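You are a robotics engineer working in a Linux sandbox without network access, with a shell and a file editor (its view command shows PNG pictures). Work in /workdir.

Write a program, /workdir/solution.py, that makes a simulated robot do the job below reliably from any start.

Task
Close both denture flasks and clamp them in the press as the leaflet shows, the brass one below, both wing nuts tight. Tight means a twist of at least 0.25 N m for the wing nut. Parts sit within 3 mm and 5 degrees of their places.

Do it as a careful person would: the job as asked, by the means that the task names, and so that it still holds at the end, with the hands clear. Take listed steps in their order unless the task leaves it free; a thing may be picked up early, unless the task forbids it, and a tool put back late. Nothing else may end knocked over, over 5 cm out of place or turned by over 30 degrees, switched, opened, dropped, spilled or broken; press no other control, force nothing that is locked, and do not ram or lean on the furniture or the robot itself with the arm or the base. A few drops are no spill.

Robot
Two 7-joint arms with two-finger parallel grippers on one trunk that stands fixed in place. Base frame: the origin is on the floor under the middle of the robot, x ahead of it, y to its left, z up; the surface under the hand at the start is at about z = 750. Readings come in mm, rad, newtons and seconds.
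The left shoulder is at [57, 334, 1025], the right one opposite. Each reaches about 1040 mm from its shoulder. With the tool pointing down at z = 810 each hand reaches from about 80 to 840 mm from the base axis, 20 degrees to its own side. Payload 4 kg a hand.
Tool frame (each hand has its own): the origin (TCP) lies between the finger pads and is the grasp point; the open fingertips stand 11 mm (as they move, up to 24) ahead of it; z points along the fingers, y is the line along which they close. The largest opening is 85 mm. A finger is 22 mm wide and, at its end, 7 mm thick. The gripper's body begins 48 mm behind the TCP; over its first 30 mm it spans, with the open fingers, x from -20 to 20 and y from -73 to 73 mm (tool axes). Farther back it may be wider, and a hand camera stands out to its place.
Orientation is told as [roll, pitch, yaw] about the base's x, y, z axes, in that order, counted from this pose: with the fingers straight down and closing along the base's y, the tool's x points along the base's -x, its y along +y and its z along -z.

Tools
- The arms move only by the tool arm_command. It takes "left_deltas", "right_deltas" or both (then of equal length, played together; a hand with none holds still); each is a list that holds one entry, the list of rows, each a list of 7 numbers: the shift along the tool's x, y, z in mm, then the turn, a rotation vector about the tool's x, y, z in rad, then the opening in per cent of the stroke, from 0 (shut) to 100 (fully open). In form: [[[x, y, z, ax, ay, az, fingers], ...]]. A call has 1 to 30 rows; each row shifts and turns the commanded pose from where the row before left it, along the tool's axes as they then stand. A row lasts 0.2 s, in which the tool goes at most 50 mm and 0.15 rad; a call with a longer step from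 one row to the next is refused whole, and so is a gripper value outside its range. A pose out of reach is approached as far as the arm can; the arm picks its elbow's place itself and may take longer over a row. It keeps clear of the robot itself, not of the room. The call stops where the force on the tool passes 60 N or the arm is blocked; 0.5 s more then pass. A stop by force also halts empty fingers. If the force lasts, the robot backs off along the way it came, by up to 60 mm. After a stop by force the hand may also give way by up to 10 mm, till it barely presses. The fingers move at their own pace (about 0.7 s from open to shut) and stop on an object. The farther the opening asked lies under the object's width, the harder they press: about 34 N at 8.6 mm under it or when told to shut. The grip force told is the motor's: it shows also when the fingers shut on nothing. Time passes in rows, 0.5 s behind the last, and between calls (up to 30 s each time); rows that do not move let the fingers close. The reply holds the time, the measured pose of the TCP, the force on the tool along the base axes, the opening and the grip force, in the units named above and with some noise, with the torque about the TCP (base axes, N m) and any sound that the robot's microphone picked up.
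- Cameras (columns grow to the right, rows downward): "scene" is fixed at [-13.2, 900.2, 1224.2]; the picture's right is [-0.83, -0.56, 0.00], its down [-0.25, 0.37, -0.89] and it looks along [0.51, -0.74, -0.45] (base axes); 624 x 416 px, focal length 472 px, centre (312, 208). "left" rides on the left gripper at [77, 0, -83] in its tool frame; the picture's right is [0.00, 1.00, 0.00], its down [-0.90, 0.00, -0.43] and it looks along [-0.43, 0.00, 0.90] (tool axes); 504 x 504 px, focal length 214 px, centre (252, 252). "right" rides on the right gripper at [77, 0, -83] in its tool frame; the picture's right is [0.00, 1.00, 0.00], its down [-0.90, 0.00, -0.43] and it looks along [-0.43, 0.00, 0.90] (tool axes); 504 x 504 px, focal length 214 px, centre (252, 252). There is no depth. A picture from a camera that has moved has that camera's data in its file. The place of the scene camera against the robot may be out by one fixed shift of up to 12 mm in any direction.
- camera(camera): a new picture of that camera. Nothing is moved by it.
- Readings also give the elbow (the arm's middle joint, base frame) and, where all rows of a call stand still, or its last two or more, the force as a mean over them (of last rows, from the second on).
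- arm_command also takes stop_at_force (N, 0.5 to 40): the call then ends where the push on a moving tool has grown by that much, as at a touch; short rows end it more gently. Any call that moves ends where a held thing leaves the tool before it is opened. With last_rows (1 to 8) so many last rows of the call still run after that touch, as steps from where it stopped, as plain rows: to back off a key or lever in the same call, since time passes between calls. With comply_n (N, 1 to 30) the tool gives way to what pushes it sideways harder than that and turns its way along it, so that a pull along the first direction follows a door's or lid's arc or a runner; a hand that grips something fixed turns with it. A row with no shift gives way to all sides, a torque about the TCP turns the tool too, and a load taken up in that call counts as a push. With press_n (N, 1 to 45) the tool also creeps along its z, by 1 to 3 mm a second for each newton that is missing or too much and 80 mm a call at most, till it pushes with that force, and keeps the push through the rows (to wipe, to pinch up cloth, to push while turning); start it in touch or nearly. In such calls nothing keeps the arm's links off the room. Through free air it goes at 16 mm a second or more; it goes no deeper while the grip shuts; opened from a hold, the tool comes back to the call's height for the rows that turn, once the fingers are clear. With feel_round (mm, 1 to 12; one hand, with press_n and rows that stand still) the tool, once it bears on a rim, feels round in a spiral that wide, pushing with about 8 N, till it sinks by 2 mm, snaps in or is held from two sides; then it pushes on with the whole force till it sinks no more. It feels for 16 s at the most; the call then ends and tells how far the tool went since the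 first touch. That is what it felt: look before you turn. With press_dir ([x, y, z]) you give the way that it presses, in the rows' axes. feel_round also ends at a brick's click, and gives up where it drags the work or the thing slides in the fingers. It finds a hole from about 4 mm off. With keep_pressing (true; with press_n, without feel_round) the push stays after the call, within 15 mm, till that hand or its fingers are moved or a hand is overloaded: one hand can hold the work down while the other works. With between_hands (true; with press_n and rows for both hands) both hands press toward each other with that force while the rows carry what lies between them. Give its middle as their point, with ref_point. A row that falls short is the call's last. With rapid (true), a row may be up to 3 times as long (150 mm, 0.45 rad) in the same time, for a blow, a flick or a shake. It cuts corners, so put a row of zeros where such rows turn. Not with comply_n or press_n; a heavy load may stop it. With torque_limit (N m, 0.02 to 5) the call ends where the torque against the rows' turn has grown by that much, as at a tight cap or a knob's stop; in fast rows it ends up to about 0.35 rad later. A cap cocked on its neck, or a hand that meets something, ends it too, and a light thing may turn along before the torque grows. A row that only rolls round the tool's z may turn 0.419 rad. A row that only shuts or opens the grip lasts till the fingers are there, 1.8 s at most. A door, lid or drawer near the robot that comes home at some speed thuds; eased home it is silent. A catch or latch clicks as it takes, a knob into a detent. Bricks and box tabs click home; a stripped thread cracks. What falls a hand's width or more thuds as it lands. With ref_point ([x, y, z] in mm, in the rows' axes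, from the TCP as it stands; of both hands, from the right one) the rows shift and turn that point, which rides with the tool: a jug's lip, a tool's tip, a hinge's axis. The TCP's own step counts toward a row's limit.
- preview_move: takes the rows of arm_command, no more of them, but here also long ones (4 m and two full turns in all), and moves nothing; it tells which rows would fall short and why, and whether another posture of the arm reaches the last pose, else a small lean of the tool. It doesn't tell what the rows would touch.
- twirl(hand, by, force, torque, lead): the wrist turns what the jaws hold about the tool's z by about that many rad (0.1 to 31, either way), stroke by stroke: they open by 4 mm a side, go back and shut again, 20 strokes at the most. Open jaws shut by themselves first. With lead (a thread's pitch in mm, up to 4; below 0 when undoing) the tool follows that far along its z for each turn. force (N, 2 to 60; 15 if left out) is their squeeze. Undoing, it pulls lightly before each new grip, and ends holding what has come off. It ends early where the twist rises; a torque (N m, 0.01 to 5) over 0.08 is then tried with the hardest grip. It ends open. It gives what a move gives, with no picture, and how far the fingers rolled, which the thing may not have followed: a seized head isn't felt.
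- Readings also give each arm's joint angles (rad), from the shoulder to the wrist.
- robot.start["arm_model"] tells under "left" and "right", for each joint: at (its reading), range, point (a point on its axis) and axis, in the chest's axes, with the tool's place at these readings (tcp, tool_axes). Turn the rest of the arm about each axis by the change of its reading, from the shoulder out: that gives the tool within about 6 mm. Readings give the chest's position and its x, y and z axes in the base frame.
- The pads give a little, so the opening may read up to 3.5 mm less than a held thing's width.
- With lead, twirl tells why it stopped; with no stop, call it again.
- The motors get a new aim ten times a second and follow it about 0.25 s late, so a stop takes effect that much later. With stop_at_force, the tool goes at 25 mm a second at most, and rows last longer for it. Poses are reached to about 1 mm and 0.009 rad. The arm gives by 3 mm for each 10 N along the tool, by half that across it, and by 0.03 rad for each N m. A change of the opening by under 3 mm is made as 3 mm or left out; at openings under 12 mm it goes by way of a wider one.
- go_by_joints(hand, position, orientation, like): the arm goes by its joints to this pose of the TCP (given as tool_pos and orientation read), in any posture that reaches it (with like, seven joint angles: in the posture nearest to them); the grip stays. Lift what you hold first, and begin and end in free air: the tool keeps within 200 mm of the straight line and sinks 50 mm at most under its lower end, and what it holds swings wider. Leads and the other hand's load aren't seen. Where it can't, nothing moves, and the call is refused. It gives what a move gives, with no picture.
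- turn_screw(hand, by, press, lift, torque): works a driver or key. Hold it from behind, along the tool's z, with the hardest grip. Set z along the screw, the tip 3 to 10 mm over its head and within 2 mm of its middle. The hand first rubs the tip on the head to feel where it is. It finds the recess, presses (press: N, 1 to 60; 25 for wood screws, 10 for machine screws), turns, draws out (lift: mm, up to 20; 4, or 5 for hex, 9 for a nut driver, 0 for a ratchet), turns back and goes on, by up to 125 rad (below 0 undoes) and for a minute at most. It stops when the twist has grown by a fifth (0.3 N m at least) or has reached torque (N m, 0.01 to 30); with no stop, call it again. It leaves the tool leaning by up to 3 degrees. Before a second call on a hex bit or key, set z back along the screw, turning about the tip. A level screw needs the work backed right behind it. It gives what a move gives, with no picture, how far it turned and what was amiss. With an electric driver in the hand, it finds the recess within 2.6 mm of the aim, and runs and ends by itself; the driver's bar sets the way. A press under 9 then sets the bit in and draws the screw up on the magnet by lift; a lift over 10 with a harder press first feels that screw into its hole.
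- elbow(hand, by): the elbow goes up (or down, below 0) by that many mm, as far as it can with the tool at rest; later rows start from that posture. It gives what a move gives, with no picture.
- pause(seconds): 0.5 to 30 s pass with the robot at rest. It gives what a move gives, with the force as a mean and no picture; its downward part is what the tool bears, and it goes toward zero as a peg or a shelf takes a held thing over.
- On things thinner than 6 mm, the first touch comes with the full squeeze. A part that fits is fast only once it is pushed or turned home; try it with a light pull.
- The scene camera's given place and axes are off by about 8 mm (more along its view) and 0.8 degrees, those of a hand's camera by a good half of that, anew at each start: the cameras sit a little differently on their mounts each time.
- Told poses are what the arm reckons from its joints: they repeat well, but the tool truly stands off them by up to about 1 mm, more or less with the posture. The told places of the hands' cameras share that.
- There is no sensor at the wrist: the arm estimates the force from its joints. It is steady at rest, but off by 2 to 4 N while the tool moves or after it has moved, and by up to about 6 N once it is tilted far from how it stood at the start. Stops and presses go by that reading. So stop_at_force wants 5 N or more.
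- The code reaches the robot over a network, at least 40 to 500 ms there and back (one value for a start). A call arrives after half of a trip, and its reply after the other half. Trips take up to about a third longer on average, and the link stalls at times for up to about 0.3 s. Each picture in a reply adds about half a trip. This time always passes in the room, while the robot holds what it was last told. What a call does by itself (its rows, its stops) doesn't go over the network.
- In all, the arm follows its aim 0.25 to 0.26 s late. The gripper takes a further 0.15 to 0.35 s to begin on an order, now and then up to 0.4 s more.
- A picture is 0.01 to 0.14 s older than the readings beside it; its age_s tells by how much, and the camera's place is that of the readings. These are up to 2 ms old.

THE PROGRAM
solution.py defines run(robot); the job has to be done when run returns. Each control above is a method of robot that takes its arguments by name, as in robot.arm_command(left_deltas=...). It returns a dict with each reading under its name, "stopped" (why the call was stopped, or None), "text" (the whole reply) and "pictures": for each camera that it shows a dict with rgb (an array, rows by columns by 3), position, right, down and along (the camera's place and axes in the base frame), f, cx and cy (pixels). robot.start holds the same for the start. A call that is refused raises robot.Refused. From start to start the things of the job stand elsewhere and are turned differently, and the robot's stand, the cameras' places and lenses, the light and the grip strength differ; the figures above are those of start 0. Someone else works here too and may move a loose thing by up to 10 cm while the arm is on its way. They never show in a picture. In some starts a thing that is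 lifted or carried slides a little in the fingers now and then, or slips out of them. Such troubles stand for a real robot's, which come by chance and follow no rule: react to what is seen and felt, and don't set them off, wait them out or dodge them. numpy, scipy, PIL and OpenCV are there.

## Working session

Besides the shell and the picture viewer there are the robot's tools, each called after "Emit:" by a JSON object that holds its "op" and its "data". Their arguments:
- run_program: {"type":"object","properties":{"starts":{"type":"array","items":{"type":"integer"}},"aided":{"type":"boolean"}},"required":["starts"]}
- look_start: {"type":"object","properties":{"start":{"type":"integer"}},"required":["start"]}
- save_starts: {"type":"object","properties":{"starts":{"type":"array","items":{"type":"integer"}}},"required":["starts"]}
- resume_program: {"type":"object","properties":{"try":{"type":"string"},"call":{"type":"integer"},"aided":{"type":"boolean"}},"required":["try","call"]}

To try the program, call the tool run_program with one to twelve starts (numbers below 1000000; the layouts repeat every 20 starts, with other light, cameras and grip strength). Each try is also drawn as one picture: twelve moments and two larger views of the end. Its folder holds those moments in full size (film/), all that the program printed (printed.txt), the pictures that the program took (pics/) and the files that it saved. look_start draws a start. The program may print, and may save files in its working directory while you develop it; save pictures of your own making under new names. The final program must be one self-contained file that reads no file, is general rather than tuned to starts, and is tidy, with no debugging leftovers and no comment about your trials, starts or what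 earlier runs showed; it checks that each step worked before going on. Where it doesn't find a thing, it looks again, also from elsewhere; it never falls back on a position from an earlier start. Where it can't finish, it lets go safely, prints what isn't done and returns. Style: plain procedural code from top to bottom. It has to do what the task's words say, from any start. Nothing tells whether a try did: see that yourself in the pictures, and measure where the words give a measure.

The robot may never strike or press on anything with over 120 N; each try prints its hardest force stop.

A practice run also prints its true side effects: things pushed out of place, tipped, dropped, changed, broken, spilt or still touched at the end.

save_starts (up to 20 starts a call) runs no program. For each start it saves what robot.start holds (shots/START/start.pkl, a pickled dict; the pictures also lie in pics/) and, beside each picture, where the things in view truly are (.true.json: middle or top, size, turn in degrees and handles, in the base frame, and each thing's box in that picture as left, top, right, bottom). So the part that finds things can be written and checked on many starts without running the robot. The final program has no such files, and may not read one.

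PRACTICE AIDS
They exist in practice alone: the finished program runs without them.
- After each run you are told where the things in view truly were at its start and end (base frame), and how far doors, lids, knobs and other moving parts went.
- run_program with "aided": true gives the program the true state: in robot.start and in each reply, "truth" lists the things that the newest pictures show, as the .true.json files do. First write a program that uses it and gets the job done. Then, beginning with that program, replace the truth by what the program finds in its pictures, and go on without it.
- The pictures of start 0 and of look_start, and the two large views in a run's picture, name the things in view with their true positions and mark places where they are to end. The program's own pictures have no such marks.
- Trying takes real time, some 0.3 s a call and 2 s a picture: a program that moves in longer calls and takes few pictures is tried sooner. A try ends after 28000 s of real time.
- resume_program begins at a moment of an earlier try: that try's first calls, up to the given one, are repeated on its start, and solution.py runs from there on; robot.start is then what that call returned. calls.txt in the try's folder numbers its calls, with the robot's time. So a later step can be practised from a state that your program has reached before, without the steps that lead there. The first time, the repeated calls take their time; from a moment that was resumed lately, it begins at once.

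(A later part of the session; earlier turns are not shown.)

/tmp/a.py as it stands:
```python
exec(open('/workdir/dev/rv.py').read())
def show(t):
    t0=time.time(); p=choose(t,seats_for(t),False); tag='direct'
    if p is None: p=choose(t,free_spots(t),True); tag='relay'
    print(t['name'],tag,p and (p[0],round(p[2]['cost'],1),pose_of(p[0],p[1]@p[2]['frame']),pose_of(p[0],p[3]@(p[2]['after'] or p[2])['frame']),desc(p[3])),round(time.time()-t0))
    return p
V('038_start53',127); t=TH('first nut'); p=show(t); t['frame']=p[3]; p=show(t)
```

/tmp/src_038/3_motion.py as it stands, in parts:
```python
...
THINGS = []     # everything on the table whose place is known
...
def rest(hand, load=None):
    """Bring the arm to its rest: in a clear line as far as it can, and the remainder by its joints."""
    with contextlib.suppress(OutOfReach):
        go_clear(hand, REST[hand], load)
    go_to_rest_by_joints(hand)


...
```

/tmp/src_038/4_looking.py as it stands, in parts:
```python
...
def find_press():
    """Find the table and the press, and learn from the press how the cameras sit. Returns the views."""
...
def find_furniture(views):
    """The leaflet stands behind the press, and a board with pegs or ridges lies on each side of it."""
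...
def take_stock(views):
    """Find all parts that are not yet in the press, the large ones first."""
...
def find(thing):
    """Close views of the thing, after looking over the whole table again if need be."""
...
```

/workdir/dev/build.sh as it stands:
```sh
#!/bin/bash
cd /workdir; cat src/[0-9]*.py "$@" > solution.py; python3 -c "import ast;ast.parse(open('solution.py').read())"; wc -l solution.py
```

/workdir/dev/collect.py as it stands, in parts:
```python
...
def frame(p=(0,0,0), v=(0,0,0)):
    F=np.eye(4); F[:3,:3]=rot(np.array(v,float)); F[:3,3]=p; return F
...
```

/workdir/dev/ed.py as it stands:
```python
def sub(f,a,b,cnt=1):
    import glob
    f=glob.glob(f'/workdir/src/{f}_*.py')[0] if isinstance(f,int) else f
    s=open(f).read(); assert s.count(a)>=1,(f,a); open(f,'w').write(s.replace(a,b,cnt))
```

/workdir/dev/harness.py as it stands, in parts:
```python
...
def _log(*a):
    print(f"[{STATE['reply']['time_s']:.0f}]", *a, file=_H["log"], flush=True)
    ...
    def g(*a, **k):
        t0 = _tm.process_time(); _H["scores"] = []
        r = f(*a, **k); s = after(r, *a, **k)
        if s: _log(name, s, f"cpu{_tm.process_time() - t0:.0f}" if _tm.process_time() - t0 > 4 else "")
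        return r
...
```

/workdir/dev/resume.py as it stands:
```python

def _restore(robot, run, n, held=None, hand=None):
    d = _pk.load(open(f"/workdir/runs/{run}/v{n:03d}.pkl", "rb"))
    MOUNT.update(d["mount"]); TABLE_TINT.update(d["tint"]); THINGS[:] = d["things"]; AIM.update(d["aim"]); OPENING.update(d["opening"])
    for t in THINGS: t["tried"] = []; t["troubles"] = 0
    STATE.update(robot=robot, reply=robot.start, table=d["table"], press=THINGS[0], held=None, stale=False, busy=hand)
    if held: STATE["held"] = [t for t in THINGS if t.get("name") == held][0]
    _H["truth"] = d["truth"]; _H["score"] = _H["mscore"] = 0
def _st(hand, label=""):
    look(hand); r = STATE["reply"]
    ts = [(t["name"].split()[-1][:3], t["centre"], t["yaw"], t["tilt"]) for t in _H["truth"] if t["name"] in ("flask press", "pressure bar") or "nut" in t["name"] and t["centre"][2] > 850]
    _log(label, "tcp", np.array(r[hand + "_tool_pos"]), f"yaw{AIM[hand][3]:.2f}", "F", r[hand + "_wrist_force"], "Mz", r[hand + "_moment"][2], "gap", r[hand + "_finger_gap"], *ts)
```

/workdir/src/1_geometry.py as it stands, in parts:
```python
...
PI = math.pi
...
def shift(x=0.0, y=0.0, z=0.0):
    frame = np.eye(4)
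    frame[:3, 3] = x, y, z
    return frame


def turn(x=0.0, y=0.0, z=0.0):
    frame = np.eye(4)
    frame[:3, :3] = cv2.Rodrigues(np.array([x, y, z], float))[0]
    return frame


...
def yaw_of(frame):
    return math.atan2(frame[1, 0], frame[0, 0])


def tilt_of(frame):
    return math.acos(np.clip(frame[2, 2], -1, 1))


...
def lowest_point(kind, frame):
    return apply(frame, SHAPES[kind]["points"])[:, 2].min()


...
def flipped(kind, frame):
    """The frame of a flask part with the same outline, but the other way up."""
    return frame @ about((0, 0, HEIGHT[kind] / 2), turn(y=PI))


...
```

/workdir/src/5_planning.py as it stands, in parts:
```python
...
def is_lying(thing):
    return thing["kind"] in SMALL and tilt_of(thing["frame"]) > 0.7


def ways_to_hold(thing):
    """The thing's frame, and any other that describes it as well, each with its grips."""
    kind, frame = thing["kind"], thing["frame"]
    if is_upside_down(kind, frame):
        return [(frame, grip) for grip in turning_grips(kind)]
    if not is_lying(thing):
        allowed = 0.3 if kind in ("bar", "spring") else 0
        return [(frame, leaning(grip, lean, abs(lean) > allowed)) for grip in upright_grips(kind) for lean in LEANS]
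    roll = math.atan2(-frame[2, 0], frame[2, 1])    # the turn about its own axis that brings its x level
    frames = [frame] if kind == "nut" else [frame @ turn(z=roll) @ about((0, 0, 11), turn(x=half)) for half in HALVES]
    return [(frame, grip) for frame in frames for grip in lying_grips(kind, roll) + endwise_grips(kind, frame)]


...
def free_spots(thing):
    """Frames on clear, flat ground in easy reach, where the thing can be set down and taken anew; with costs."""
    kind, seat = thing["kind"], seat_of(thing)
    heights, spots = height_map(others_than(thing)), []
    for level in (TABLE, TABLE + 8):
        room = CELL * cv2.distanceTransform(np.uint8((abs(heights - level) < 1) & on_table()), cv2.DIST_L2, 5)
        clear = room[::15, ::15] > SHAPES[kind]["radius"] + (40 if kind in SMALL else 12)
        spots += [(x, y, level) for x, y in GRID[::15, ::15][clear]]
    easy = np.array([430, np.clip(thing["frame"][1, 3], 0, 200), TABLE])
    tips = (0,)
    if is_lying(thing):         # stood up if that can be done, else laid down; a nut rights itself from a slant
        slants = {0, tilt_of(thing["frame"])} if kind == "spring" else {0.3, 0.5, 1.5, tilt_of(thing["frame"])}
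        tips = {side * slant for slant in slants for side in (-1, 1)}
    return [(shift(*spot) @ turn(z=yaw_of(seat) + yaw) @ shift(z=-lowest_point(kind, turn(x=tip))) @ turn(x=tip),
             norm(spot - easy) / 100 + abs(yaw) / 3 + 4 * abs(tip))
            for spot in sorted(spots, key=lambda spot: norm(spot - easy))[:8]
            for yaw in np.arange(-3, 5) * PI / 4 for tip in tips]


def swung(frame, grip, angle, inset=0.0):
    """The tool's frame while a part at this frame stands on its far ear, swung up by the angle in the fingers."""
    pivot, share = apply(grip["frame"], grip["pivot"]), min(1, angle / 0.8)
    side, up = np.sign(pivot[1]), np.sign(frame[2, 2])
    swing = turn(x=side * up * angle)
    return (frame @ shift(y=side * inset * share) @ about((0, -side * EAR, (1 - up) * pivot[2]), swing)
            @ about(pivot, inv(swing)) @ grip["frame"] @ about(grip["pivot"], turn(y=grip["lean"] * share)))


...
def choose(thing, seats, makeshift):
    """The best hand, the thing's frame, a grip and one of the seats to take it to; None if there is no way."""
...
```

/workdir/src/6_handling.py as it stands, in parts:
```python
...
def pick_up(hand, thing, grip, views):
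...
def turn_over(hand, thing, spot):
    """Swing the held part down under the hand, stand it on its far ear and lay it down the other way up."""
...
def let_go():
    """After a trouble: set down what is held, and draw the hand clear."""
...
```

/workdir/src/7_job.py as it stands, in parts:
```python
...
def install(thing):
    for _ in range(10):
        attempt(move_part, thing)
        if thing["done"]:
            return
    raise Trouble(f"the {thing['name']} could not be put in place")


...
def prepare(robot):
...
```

```bash
cd /workdir; python3 - <<'E'
exec(open('dev/ed.py').read())
sub(5,'''def ways_to_hold(''','''def roll_of(frame):
    """The turn about a lying thing's own axis that brings its x level."""
    return math.atan2(-frame[2, 0], frame[2, 1])


def ways_to_hold(''')
sub(5,'''    roll = math.atan2(-frame[2, 0], frame[2, 1])    # the turn about its own axis that brings its x level
''','''    roll = roll_of(frame)
''')
s=open('src/5_planning.py').read()
a=s.index('    tips = (0,)\n'); b=s.index('def swung(')
s=s[:a]+'''    postures = [np.eye(4)]
    if is_lying(thing):         # stood up if that can be done, else laid down; a nut rights itself from a slant
        tilt, roll = tilt_of(thing["frame"]), roll_of(thing["frame"])
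        postures = ([turn(x=tip) for tip in (0, tilt, tilt - PI)] if kind == "spring" else
                    [turn(x=tip) @ turn(z=-roll) for tip in (-0.5, -0.3, 0.3, 0.5, 1.5, tilt)])
    return [(shift(*spot) @ turn(z=yaw_of(seat) + yaw) @ shift(z=-lowest_point(kind, posture)) @ posture,
             norm(spot - easy) / 100 + abs(yaw) / 3 + 4 * tilt_of(posture))
            for spot in sorted(spots, key=lambda spot: norm(spot - easy))[:8]
            for yaw in np.arange(-3, 5) * PI / 4 for posture in postures]


'''+s[b:]
open('src/5_planning.py','w').write(s)
E
python3 /tmp/a.py; python3 dev/plan.py 025; python3 dev/plan.py 008 2>&1 | tail -1
```

```text
first nut relay ('left', -5.5, array([479.25,  61.99, 774.91,   2.28,  -0.33,  -0.29]), array([430.25,  74.36, 775.03,   1.62,  -0.55,  -0.02]), '[430.   80.  760.5] yaw 1.5 tilt 85.9') 2
first nut relay ('left', -7, array([430.75,  63.19, 775.59,   1.62,   0.2 ,   0.01]), array([429.64,  87.98, 774.26,   1.62,  -1.  ,  -0.04]), '[430.   80.  753.1] yaw -11.9 tilt 17.2') 2
FileNotFoundError: [Errno 2] No such file or directory: '/workdir/runs/008_start1/stock.pkl'Traceback (most recent call last):
  File "/workdir/dev/plan.py", line 9, in <module>
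    t['grips']=None; t0=time.time(); p=choose(t,seats_for(t),False); tag=''
                                       ~~~~~~^^^^^^^^^^^^^^^^^^^^^^
  File "/workdir/src/5_planning.py", line 155, in choose
    cost += sum((hand == used) + 2 * (norm(grip["frame"] - tried) < 1) for used, tried in thing["tried"])
                                                                                          ~~~~~^^^^^^^^^
KeyError: 'tried'
```

```bash
cd /workdir; sed -i "s/t\['grips'\]=None;/t['tried']=[];/" dev/plan.py; python3 dev/plan.py 025; cat > /tmp/e.py <<'E'
def run(robot):
    _restore(robot, "038_start50", 40)
    for t in THINGS: t.setdefault("guesses", [])
    t = [t for t in THINGS if t.get("name") == "alloy bottom"][0]
    install(t)
    rest("left"); rest("right")
E
dev/build.sh dev/harness.py dev/resume.py /tmp/e.py
```

```text
start20 second nut RELAY+l g-7.0 0.3 1.6 2s
start21 alloy lid r g1.7 0.3 6.4 1s; second spring r g-0.8 1.4 3.9 1s
start22 alloy lid r g-0.2 0.0 6.4 1s
start23 
start24 bar r g1.0 2.7 0.0 1s
start25 brass ring l g1.1 0.2 3.8 1s; brass lid l g-0.2 0.0 3.8 1s; alloy bottom RELAY+r g0.0 0.0 0.0 1s; alloy ring r g5.0 0.0 2.8 1s; alloy lid r g-0.2 0.0 8.5 1s; bar r g3.1 1.9 0.6 1s; second spring l g0.8 0.0 3.8 1s
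start26 alloy lid r g-0.2 0.0 6.9 1s; bar RELAY+r g6.4 1.3 0.6 2s
start27 alloy lid r g-0.2 0.0 7.1 1s
start28 alloy lid r g0.1 0.2 6.4 1s; second nut RELAY+l g2.7 0.6 0.6 1s
start29 
1788 solution.py
```

Emit:
{"op": "resume_program", "data": {"try": "038_start50", "call": 121, "aided": true}}

```text
start 50: the program ran to its end; ended at 491 s after 75 calls; force stops 0; side effects: none; picture: runs/039_start50/film.png
truly, at the start (base frame, mm): flask press middle [482.0, 50.0, 843.0], turned -92.0 degrees; brass flask bottom middle [284.0, 428.0, 778.0], turned -103.0 degrees; brass flask ring middle [514.0, 450.0, 773.0], turned -13.0 degrees; brass flask lid middle [476.0, 252.0, 766.0], turned 158.0 degrees; alloy flask bottom middle [299.0, -98.0, 778.0], turned 82.0 degrees; alloy flask ring middle [492.0, -156.0, 775.0], turned -94.0 degrees; alloy flask lid middle [545.0, -365.0, 766.0], turned 14.0 degrees; pressure bar middle [350.0, -372.0, 762.0], turned -143.0 degrees; press spring middle [344.0, 231.0, 769.0], turned -141.0 degrees; press spring middle [320.0, 141.0, 761.0], turned -102.0 degrees; wing nut middle [297.0, 203.0, 771.0], turned 81.0 degrees; wing nut middle [346.0, 7.0, 763.0], turned 21.0 degrees; right flask board middle [404.0, -220.0, 758.0], turned -94.0 degrees; flask press leaflet middle [697.0, 73.0, 883.0], turned -92.0 degrees; left flask board middle [373.0, 317.0, 760.0], turned -90.0 degrees
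truly, at the end (base frame, mm): flask press middle [482.0, 50.0, 843.0], turned -92.0 degrees; brass flask bottom middle [483.0, 50.0, 786.0], turned -92.0 degrees; brass flask ring middle [484.0, 50.0, 807.0], turned -92.0 degrees; brass flask lid middle [484.0, 50.0, 826.0], turned -92.0 degrees; alloy flask bottom middle [483.0, 51.0, 848.0], turned -92.0 degrees; alloy flask ring middle [492.0, -156.0, 775.0], turned -94.0 degrees; alloy flask lid middle [545.0, -365.0, 766.0], turned 14.0 degrees; pressure bar middle [350.0, -373.0, 762.0], turned -143.0 degrees; press spring middle [344.0, 231.0, 769.0], turned -141.0 degrees; press spring middle [320.0, 141.0, 761.0], turned -102.0 degrees; wing nut middle [297.0, 203.0, 771.0], turned 81.0 degrees; wing nut middle [341.0, 12.0, 763.0], turned 19.0 degrees; right flask board middle [404.0, -220.0, 758.0], turned -94.0 degrees; left flask board middle [373.0, 317.0, 760.0], turned -90.0 degrees
alloy bottom: it has slipped out of the fingers
```

```bash
cd /workdir; cut -c1-210 runs/039_start50/log.txt; grep -n "" runs/039_start50/joints.txt | awk '$3=="right"' | cut -c1-140 | sed -n 1,24p
```

```text
[307] inspect == alloy bottom v2 FAIL s0.18 m0.11 err[ 33.3 115.3  -5. ] y-95 t0/168 cpu8
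[320] see_in_press False m0.38 
[337] inspect == alloy bottom v6 ok s0.70 m0.72 err[ 0.6  0.8 -0.7] y180 t169/168 cpu12
[337] choose none 
[337] choose right cost-12.0 w18 pick[318.9 -68.1 799.   -3.   -0.1  -0.8] put[ 409.7 -162.1  756.1   -3.2    0.1    2.3] 
[354] settle v7 s0.66 err[0.8 0.5 0. ] y-180 t168/168 
[365] see_held v8 s0.16/0.61 gap17.9 fz-3.1 slid[-39.5  -0.7  24.9] rot[  0.6 -47.3   0.2] err[-0.1  0.8  0.8] y180 t127/128 z117.0 
[392] MOVED alloy flask bottom [[440.0, -51.0, 854.0], [387.0, -68.0, 775.0]] -> [342.0, -160.0, 778.0] 88.0 0
[396] inspect == alloy bottom v10 ok s0.73 m0.81 err[-0.2  0.7 -0. ] y0 t0/0 
[396] choose right cost0.0 w60 pick[ 339.  -162.7  801.9   -3.8    0.    -0. ] put[485.8  54.6 871.9  -0.7   0.   -0. ] 
[399] out_of_posture right [0.618, 0.319, 0.136, 2.281, -0.079, 0.548, 0.421] 
[407] settle v11 s0.74 err[-0.2  0.7 -0. ] y0 t0/0 
[414] see_held v12 s0.72/0.72 gap60.7 fz-2.6 slid[ 0.8  0.3 -0.2] rot[0.5 0.8 0.3] err[-0.1  0.1 -0.3] y-0 t1/0 z33.7 
[423]    stop {} stopped in row 15 (right hand): the held thing left the tool; the commanded pose is now the measured one
[423] TROUBLE it has slipped out of the fingers v12 ['hover_over', 'travel', 'go_clear', 'move', 'command', 'lose']
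[427] let_go done 
[439] MOVED wing nut [[297.0, 203.0, 771.0], [333.0, 20.0, 763.0]] -> [348.0, 4.0, 767.0] 23.0 37
[456] inspect == alloy bottom v16 ok s0.68 m0.39 err[ 0.1  0.2 -0.8] y-0 t23/23 cpu13
[456] choose left cost0.0 w60 pick[351.1  49.6 804.4   3.   -0.4   0. ] put[485.8  54.6 871.9   2.4   0.   -0. ] 
[463] settle v17 s0.69 err[ 0.1  0.1 -0.4] y-0 t24/23 
[470] MOVED wing nut [[297.0, 203.0, 771.0], [348.0, 4.0, 767.0], [333.0, 20.0, 763.0]] -> [341.0, 12.0, 763.0] 19.0 0
[470] see_held v18 s0.71/0.71 gap60.7 fz-4.9 slid[ 0.4 -1.4 -0.5] rot[0.3 0.4 0.6] err[ 0.1  0.3 -0.4] y-1 t23/23 z41.2 
[476] see_held v19 s0.66/0.65 gap60.7 fz-3.0 slid[-0.1 -1.6 -0.4] rot[ 0.9 -0.2  0.3] err[0.7 0.8 0.2] y-0 t1/1 z105.2 
[476] refit_press s0.76 err[ 1.2  1.2 -0. ] y0 t0/0 
[480]    stop {'stop_at_force': 9} stopped in row 10 (left hand): the force on the tool changed by as much as was asked; the commanded pose now l
[480] see_held v20 s0.64/0.63 gap60.7 fz1.3 slid[ 0.  -1.2 -0.6] rot[0.7 0.5 0.2] err[1.  0.2 0.6] y0 t1/0 z78.6 
[480] sits_on True [-0.1  0.9  0.6] y0.0 t0.7 
[480] sits_on True [-0.1  0.9  0.6] y0.0 t0.7 
[484] settle v21 s0.67 err[ 1.1  0.2 -0.4] y0 t0/0 
[484] sits_on True [-0.   1.1 -0.4] y-0.1 t0.3 
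9:346.8 ar right 1.098 0.328 1.388 1.778 -0.339 1.318 0.115 134.0 -209.3 1420.9 419.8 -310.3 1030.0 -0.2 0.3 0.8
10:354.1 ar right 1.854 0.66 0.44 2.391 1.286 0.534 -2.587 -6.9 -79.1 1356.0 286.4 -64.1 832.2 1.3 0.6 1.2
11:357.5 ar right 1.653 0.723 0.363 2.395 1.59 0.497 -2.793 43.0 -50.0 1339.1 319.2 -68.2 803.1 0.3 1.1 0.3
12:359.2 ar right 1.653 0.724 0.363 2.395 1.588 0.499 -2.794 43.0 -50.0 1339.1 319.1 -68.7 803.1 0.5 1.2 0.2
13:362.9 ar right 1.431 0.476 0.356 2.199 1.213 0.567 -2.046 93.2 -138.0 1397.9 399.1 -43.4 893.7 0.4 -0.3 -1.7
14:364.7 ar right 1.415 0.408 0.328 2.175 1.127 0.627 -1.923 92.2 -164.1 1410.0 398.9 -43.5 918.6 2.0 -0.6 -3.1
15:370.7 ar right 0.508 0.654 0.229 1.74 -0.346 1.557 -0.14 287.1 -209.9 1358.0 279.2 -158.6 915.1 1.3 0.2 -1.8
16:373.6 ar right 0.494 0.726 0.22 1.763 -0.363 1.477 -0.108 310.1 -202.0 1339.1 279.7 -159.1 878.3 2.7 -0.5 -2.9
17:378.4 ar right 0.426 0.892 0.218 1.494 -0.349 1.588 -0.098 361.1 -200.0 1288.1 355.7 -160.3 851.0 1.1 -1.0 -3.0
18:384.2 ar right 0.668 0.583 0.286 2.087 -0.323 0.513 -0.175 246.0 -189.7 1375.1 395.6 -161.6 790.5 0.3 0.8 0.0
19:385.8 ar right 0.668 0.583 0.286 2.087 -0.323 0.513 -0.175 247.1 -190.0 1375.1 395.6 -161.6 790.5 -1.1 1.2 1.4
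20:387.8 ar right 0.71 0.482 0.34 2.053 -0.26 0.648 -0.229 212.9 -206.2 1397.0 395.5 -162.0 835.5 1.1 -0.6 -0.4
21:390.5 ar right 1.052 0.372 0.529 2.241 -0.337 0.602 -0.831 142.9 -198.1 1415.9 310.1 -141.7 846.0 1.1 -1.5 1.7
22:392.1 ar right 1.051 0.372 0.527 2.241 -0.337 0.602 -0.831 142.9 -198.1 1415.9 310.2 -141.6 846.1 1.3 -1.5 1.7
23:395.8 ar right 0.616 0.319 0.134 2.281 -0.077 0.548 0.422 172.0 -258.0 1424.1 317.0 -186.1 845.4 0.1 -0.1 0.0
24:398.8 ar right 0.618 0.319 0.136 2.281 -0.079 0.548 0.421 171.9 -257.1 1423.8 316.9 -186.1 845.3 0.0 0.1 0.0
25:402.0 ar right 0.435 0.15 0.459 1.763 -0.079 1.244 -0.211 122.1 -308.1 1440.0 420.3 -311.1 1029.8 0.3 -0.1 0.3
26:404.6 go right 1.038 0.274 1.251 1.777 -0.265 1.288 0.016 129.0 -232.0 1427.9 419.9 -309.8 1029.2 -0.8 0.3 -0.3
27:407.3 ar right 1.346 0.571 1.127 2.213 -0.733 0.806 -0.435 120.9 -105.9 1376.0 339.1 -162.9 846.5 -1.7 0.5 1.8
28:410.7 ar right 1.218 0.653 0.97 2.255 -0.897 0.7 -0.293 157.0 -89.1 1356.0 339.0 -162.8 802.0 0.9 0.6 1.7
29:412.4 ar right 1.218 0.651 0.97 2.255 -0.899 0.7 -0.293 157.0 -89.1 1356.0 339.3 -162.5 802.2 1.2 0.9 1.7
30:414.2 ar right 1.288 0.606 1.065 2.232 -0.808 0.768 -0.365 137.1 -98.2 1367.0 339.1 -162.6 827.4 -0.6 -0.9 -2.6
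31:419.8 ar right 1.164 0.557 0.559 1.899 -0.405 0.801 0.822 155.2 -126.0 1380.0 358.5 -34.6 849.8 -0.6 -1.2 -3.1
32:423.3 ar right 1.04 0.597 0.229 1.569 -0.157 0.99 1.682 184.9 -127.9 1372.1 369.6 60.3 889.7 -0.3 0.9 0.7
```

```bash
cd /workdir; cat > /tmp/e.py <<'E'
def run(robot):
    global turning_grips
    parts = prepare(robot)
    views = find_press(); find_furniture(views); take_stock(views)
    tg = turning_grips
    def high(kind):
        return [dict(g, frame=shift(z=-4.5) @ g["frame"]) if kind == "lid" else g for g in tg(kind)]
    for t in parts[:6]:
        if t["name"] == "alloy bottom": continue
        try:
            views = find(t); t["frame"] = flipped(t["kind"], t["frame"])
            turning_grips = high
            plan = choose(t, free_spots(t), makeshift=True)
            turning_grips = tg
            if plan is None: t["frame"] = flipped(t["kind"], t["frame"]); continue
            hand, t["frame"], grip, seat = plan
            pick_up(hand, t, grip, views); turn_over(hand, t, seat)
        except Trouble as e:
            let_go()
    _log("=========== flipped")
    try:
        for t in parts[:6]: install(t)
    except (Trouble, NotFound) as e: print(e)
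    rest("left"); rest("right")
E
dev/build.sh dev/harness.py dev/resume.py /tmp/e.py
```

```text
1806 solution.py
```

Emit:
{"op": "run_program", "data": {"starts": [43,54], "aided": true}}

```text
start 43: the program ran to its end; ended at 670 s after 223 calls; force stops 0; side effects: none; picture: runs/040_start43/film.png
truly, at the start (base frame, mm): flask press middle [444.0, 113.0, 843.0], turned -91.0 degrees; brass flask bottom middle [277.0, 523.0, 778.0], turned 38.0 degrees; brass flask ring middle [589.0, 470.0, 772.0], turned -22.0 degrees; brass flask lid middle [499.0, 320.0, 766.0], turned -90.0 degrees; alloy flask bottom middle [297.0, -65.0, 778.0], turned 15.0 degrees; alloy flask ring middle [472.0, -113.0, 775.0], turned 105.0 degrees; alloy flask lid middle [539.0, -292.0, 765.0], turned -60.0 degrees; pressure bar middle [399.0, -291.0, 763.0], turned 93.0 degrees; press spring middle [332.0, 215.0, 761.0], turned -87.0 degrees; press spring middle [320.0, 53.0, 761.0], turned 10.0 degrees; wing nut middle [332.0, 162.0, 763.0], turned 101.0 degrees; wing nut middle [423.0, 583.0, 763.0], turned -84.0 degrees; left flask board middle [405.0, 390.0, 760.0], turned -90.0 degrees; right flask board middle [399.0, -145.0, 758.0], turned -91.0 degrees; flask press leaflet middle [729.0, 131.0, 883.0], turned -92.0 degrees
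truly, at the end (base frame, mm): flask press middle [444.0, 113.0, 843.0], turned -91.0 degrees; brass flask bottom middle [412.0, 440.0, 778.0], turned 89.0 degrees; brass flask ring middle [670.0, 425.0, 767.0], turned -2.0 degrees; brass flask lid middle [499.0, 320.0, 766.0], turned -90.0 degrees; alloy flask bottom middle [297.0, -65.0, 778.0], turned 15.0 degrees; alloy flask ring middle [472.0, -113.0, 775.0], turned 105.0 degrees; alloy flask lid middle [641.0, -154.0, 758.0], turned -1.0 degrees; pressure bar middle [399.0, -291.0, 763.0], turned 93.0 degrees; press spring middle [332.0, 215.0, 761.0], turned -87.0 degrees; press spring middle [320.0, 53.0, 761.0], turned 10.0 degrees; wing nut middle [332.0, 162.0, 763.0], turned 101.0 degrees; wing nut middle [423.0, 583.0, 763.0], turned -84.0 degrees; left flask board middle [405.0, 390.0, 760.0], turned -90.0 degrees; right flask board middle [399.0, -145.0, 758.0], turned -91.0 degrees
brass bottom: there is no way to take it
brass bottom: there is no way to take it
brass bottom: there is no way to take it
brass bottom: there is no way to take it
brass bottom: there is no way to take it
brass bottom: there is no way to take it
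brass bottom: there is no way to take it
brass bottom: there is no way to take it
brass bottom: there is no way to take it
brass bottom: there is no way to take it
the brass bottom could not be put in place

start 54: the program ran to its end; ended at 910 s after 301 calls; force stops 0; side effects: none; picture: runs/040_start54/film.png
truly, at the start (base frame, mm): flask press middle [583.0, 55.0, 843.0], turned -90.0 degrees; brass flask bottom middle [424.0, 103.0, 770.0], turned -9.0 degrees; brass flask ring middle [682.0, 408.0, 774.0], turned 81.0 degrees; brass flask lid middle [580.0, 241.0, 766.0], turned -32.0 degrees; alloy flask bottom middle [347.0, -121.0, 778.0], turned 5.0 degrees; alloy flask ring middle [485.0, -116.0, 775.0], turned -91.0 degrees; alloy flask lid middle [615.0, -301.0, 766.0], turned -103.0 degrees; pressure bar middle [372.0, -286.0, 768.0], turned -97.0 degrees; press spring middle [638.0, 534.0, 761.0], turned 97.0 degrees; press spring middle [370.0, 503.0, 760.0], turned -176.0 degrees; wing nut middle [409.0, 412.0, 771.0], turned 112.0 degrees; wing nut middle [344.0, -4.0, 763.0], turned 151.0 degrees; left flask board middle [505.0, 340.0, 760.0], turned -90.0 degrees; right flask board middle [508.0, -194.0, 758.0], turned -92.0 degrees
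truly, at the end (base frame, mm): flask press middle [583.0, 55.0, 843.0], turned -90.0 degrees; brass flask bottom middle [583.0, 55.0, 786.0], turned -90.0 degrees; brass flask ring middle [535.0, 391.0, 775.0], turned 92.0 degrees; brass flask lid middle [573.0, 312.0, 766.0], turned -44.0 degrees; alloy flask bottom middle [302.0, -115.0, 770.0], turned -5.0 degrees; alloy flask ring middle [512.0, -151.0, 775.0], turned -89.0 degrees; alloy flask lid middle [575.0, -215.0, 779.0], turned -136.0 degrees; pressure bar middle [372.0, -286.0, 768.0], turned -97.0 degrees; press spring middle [638.0, 534.0, 761.0], turned 97.0 degrees; press spring middle [370.0, 503.0, 760.0], turned -176.0 degrees; wing nut middle [409.0, 412.0, 771.0], turned 112.0 degrees; wing nut middle [344.0, -4.0, 763.0], turned 151.0 degrees; left flask board middle [505.0, 340.0, 760.0], turned -90.0 degrees; right flask board middle [508.0, -194.0, 758.0], turned -92.0 degrees
brass ring: there is no way to take it
brass ring: there is no way to take it
brass ring: there is no way to take it
brass ring: there is no way to take it
brass ring: there is no way to take it
brass ring: there is no way to take it
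brass ring: there is no way to take it
brass ring: there is no way to take it
brass ring: there is no way to take it
brass ring: there is no way to take it
the brass ring could not be put in place
```

```bash
cd /workdir; for s in 43 54; do cut -c1-170 runs/040_start$s/log.txt | grep -vE "settle|refit|sits_on|MOVED|take_stock|find_press" | awk '/no way/{n++} n<2'; echo; done
```

```text
[74] out_of_posture left [0.438, 0.358, -0.216, 1.614, 0.087, 1.18, -1.412] 
[117] inspect == brass bottom v15 ok s0.80 m0.77 err[-0.3 -0.7 -0. ] y-0 t0/0 
[117] choose left cost-12.0 w18 pick[233.8 577.3 783.9   2.2  -0.6  -0.5] put[499.7 438.3 756.1   3.1   0.1   2.3] 
[137] see_held v17 s0.18/0.48 gap18.0 fz-4.0 slid[-52.5   0.4  30.4] rot[  0.  -60.9  -0. ] err[-8.6  9.7 -8.6] y-180 t119/61 z96.1 
[147]    stop {'stop_at_force': 6} stopped in row 12 (left hand): the force on the tool changed by as much as was asked; the commanded pose now l
[157]    stop {'stop_at_force': 15} stopped in row 23 (left hand): the force on the tool changed by as much as was asked; the commanded pose now l
[169] inspect == brass ring v19 ok s0.53 m0.54 err[ 0.2 -0.5  0. ] y-0 t7/7 
[169] choose left cost-12.0 w18 pick[564.6 404.9 786.2   4.3   0.7  -0.2] put[671.7 509.7 750.1   4.7  -2.3   0.1] 
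[189] see_held v21 s0.26/0.77 gap18.0 fz-2.8 slid[-13.1   0.5  18.5] rot[ -1.  -16.8   0.1] err[-2.  -1.3 -6.2] y0 t160/21 z130.8 
[199]    stop {'stop_at_force': 6} stopped in row 12 (left hand): the force on the tool changed by as much as was asked; the commanded pose now l
[210]    stop {'stop_at_force': 15} stopped in row 24 (left hand): the force on the tool changed by as much as was asked; the commanded pose now l
[223] inspect == brass lid v23 ok s0.77 m0.78 err[-0.2 -0.4 -0. ] y0 t0/0 
[223] choose none 
[237] inspect == alloy ring v25 ok s0.71 m0.71 err[-0.3 -1.5  0. ] y-0 t0/0 
[237] choose left cost-12.0 w18 pick[ 404.4 -132.5  785.9    3.4    0.2   -0.8] put[510.5 -51.9 758.1   3.9  -1.6   1.7] 
[246] TROUBLE there is no clear way v25 ['_run_code', '<module>', 'run', 'pick_up', 'travel', 'go_clear']
[246] let_go done 
[253] inspect == alloy lid v27 ok s0.61 m0.75 err[-0.8 -0.7 -0.2] y0 t9/10 
[253] choose right cost-9.0 w18 pick[ 595.9 -263.2  788.6   -5.7   -0.1    0.5] put[ 638.4 -226.7  734.    -4.7    2.5   -0.1] 
[274] see_held v29 s0.75/0.75 gap18.0 fz-1.3 slid[0.  0.3 0. ] rot[0.1 0.1 0.2] err[-0.7  0.5 -6.2] y-0 t171/10 z138.7 
[283]    stop {'stop_at_force': 6} stopped in row 11 (right hand): the force on the tool changed by as much as was asked; the commanded pose now 
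[294]    stop {'stop_at_force': 15} stopped in row 26 (right hand): the force on the tool changed by as much as was asked; the commanded pose now 
[297] =========== flipped
[312] inspect == brass bottom v31 ok s0.64 m0.65 err[-0.2 -0.9 -0.5] y180 t180/179 
[312] choose none 
[312] choose none 
[312] TROUBLE there is no way to take it v31 ['_run_code', '<module>', 'run', 'install', 'attempt', 'move_part']
[312] let_go done 
[320] inspect == brass bottom v33 ok s0.74 m0.74 err[-0.2 -0.7 -1.1] y180 t179/179 
[320] choose none 
[320] choose none 

[124] inspect == brass bottom v15 ok s0.82 m0.79 err[-0.8  0.6 -0. ] y0 t0/0 
[124] choose right cost-12.0 w18 pick[412.5  34.7 775.9  -1.7   0.8  -0.1] put[380.7 159.3 748.1  -0.8  -1.7  -1.7] 
[150] see_held v17 s0.15/0.61 gap18.1 fz-3.2 slid[-85.4  -0.5  21.4] rot[  0.1 -92.   -0. ] err[ -2.5 -16.9   1.7] y-180 t88/91 z71.0 
[161]    stop {'stop_at_force': 6} stopped in row 7 (right hand): the force on the tool changed by as much as was asked; the commanded pose now l
[192] inspect == brass ring v19 ok s0.58 m0.52 err[-1.  -0.4 -0.8] y0 t6/6 
[192] choose left cost-12.0 w18 pick[613.6 418.5 791.2   3.   -0.1  -0.7] put[589.7 380.  758.1   3.1   0.    2.3] 
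[212] see_held v21 s0.06/0.63 gap18.1 fz-4.3 slid[-83.4  -0.4  28.5] rot[  1.  -85.6   0. ] err[-6.9  0.5 -1.4] y-0 t89/91 z73.3 
[217]    stop {} stopped in row 17 (left hand): the held thing left the tool; the commanded pose is now the measured one
[217] TROUBLE it has slipped out of the fingers v21 ['turn_over', 'travel', 'go_clear', 'move', 'command', 'lose']
[220] let_go done 
[230] inspect == brass lid v23 ok s0.78 m0.80 err[-1.1 -0.2 -0. ] y0 t0/0 
[230] choose left cost-11.5 w18 pick[615.8 300.  783.4   1.   -0.7   0.4] put[500.7 240.7 742.6   0.8   1.7  -1.7] 
[250] see_held v25 s0.13/0.58 gap18.1 fz-4.6 slid[-83.    0.2   5. ] rot[  0.2 -87.9   0.4] err[3.8 6.6 2.2] y-0 t92/87 z85.5 
[259]    stop {'stop_at_force': 6} stopped in row 9 (left hand): the force on the tool changed by as much as was asked; the commanded pose now li
[267]    stop {'stop_at_force': 15} stopped in row 12 (left hand): the held thing left the tool; the commanded pose is now the measured one
[267] TROUBLE it has slipped out of the fingers v25 ['run', 'turn_over', 'touch', 'move', 'command', 'lose']
[271] let_go done 
[288] inspect == alloy ring v27 ok s0.72 m0.73 err[ 0.1 -0.  -0. ] y0 t0/0 
[288] choose right cost-9.0 w18 pick[ 418.4 -115.4  788.5   -3.2   -0.    -0.6] put[ 556.7 -130.   755.5   -3.1    0.     2.5] 
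[309] see_held v29 s0.23/0.67 gap18.1 fz-3.7 slid[-17.8  -0.1  28.3] rot[ -0.1 -28.7   0.2] err[-3.3  0.4 -6.5] y-1 t152/29 z125.4 
[333] out_of_posture right [0.305, 0.728, -0.147, 1.515, 0.129, 0.902, -0.49] 
[351] inspect == alloy lid v31 ok s0.83 m0.83 err[-0.7 -0.7 -0. ] y0 t0/0 cpu4
[351] choose right cost-11.5 w18 pick[ 546.3 -286.3  783.4   -3.4   -0.2   -0.8] put[ 629.3 -269.3  742.6   -3.9    1.7    1.7] 
[372] see_held v33 s0.13/0.59 gap18.1 fz-2.6 slid[-59.8  -0.1  17. ] rot[ -0.2 -63.8   0.1] err[-5.5  0.5 -3.6] y-1 t116/64 z93.9 
[398] =========== flipped
[427] inspect == brass bottom v37 ok s0.71 m0.71 err[-1.7  0.5 -0.2] y-180 t179/179 cpu13
[427] choose none 
[427] choose right cost-12.0 w18 pick[408.  135.6 792.   -4.   -0.6  -0.5] put[449.3  30.7 748.1  -3.9   1.7   1.7] 
[453] see_held v39 s0.07/0.63 gap18.1 fz-2.7 slid[-55.1   0.2  22.4] rot[  0.1 -66.2   0. ] err[-0.1 -0.8 -0.5] y-180 t113/113 z107.2 
[462]    stop {'stop_at_force': 6} stopped in row 10 (right hand): the force on the tool changed by as much as was asked; the commanded pose now 
[491] inspect == brass bottom v41 ok s0.80 m0.76 err[-1.2  0.1 -0. ] y-0 t0/0 cpu4
[491] choose left cost0.0 w60 pick[399.3  84.4 793.9   3.   -0.    0. ] put[584.5  51.1 809.9   0.7  -0.    0. ] 
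[508] see_held v43 s0.77/0.77 gap60.4 fz-6.9 slid[ 0.7 -1.2  0. ] rot[ 0.2  0.6 -0.7] err[-0.9  0.8  0. ] y0 t1/0 z25.0 
[515] see_held v44 s0.72/0.72 gap60.4 fz-3.8 slid[ 0.7 -0.2 -0.2] rot[-0.1  0.3 -0.3] err[-0.7 -0.5 -0.7] y-0 t0/0 z44.3 
[520] see_held v45 s0.71/0.73 gap60.4 fz1.3 slid[ 1.1 -0.1 -0.2] rot[-0.1  0.2 -0.4] err[-1.6  0.4  0. ] y-0 t0/0 z16.0 
[549] inspect == brass ring v50 ok s0.81 m0.52 err[-0.2  0.2  0.4] y0 t171/171 cpu10
[549] choose none 
[549] choose none 
[549] TROUBLE there is no way to take it v50 ['_run_code', '<module>', 'run', 'install', 'attempt', 'move_part']
[549] let_go done 
[560] inspect == brass ring v52 ok s0.80 m0.49 err[-0.1  0.2  0.3] y0 t171/171 cpu4
[560] choose none 
[560] choose none 
```

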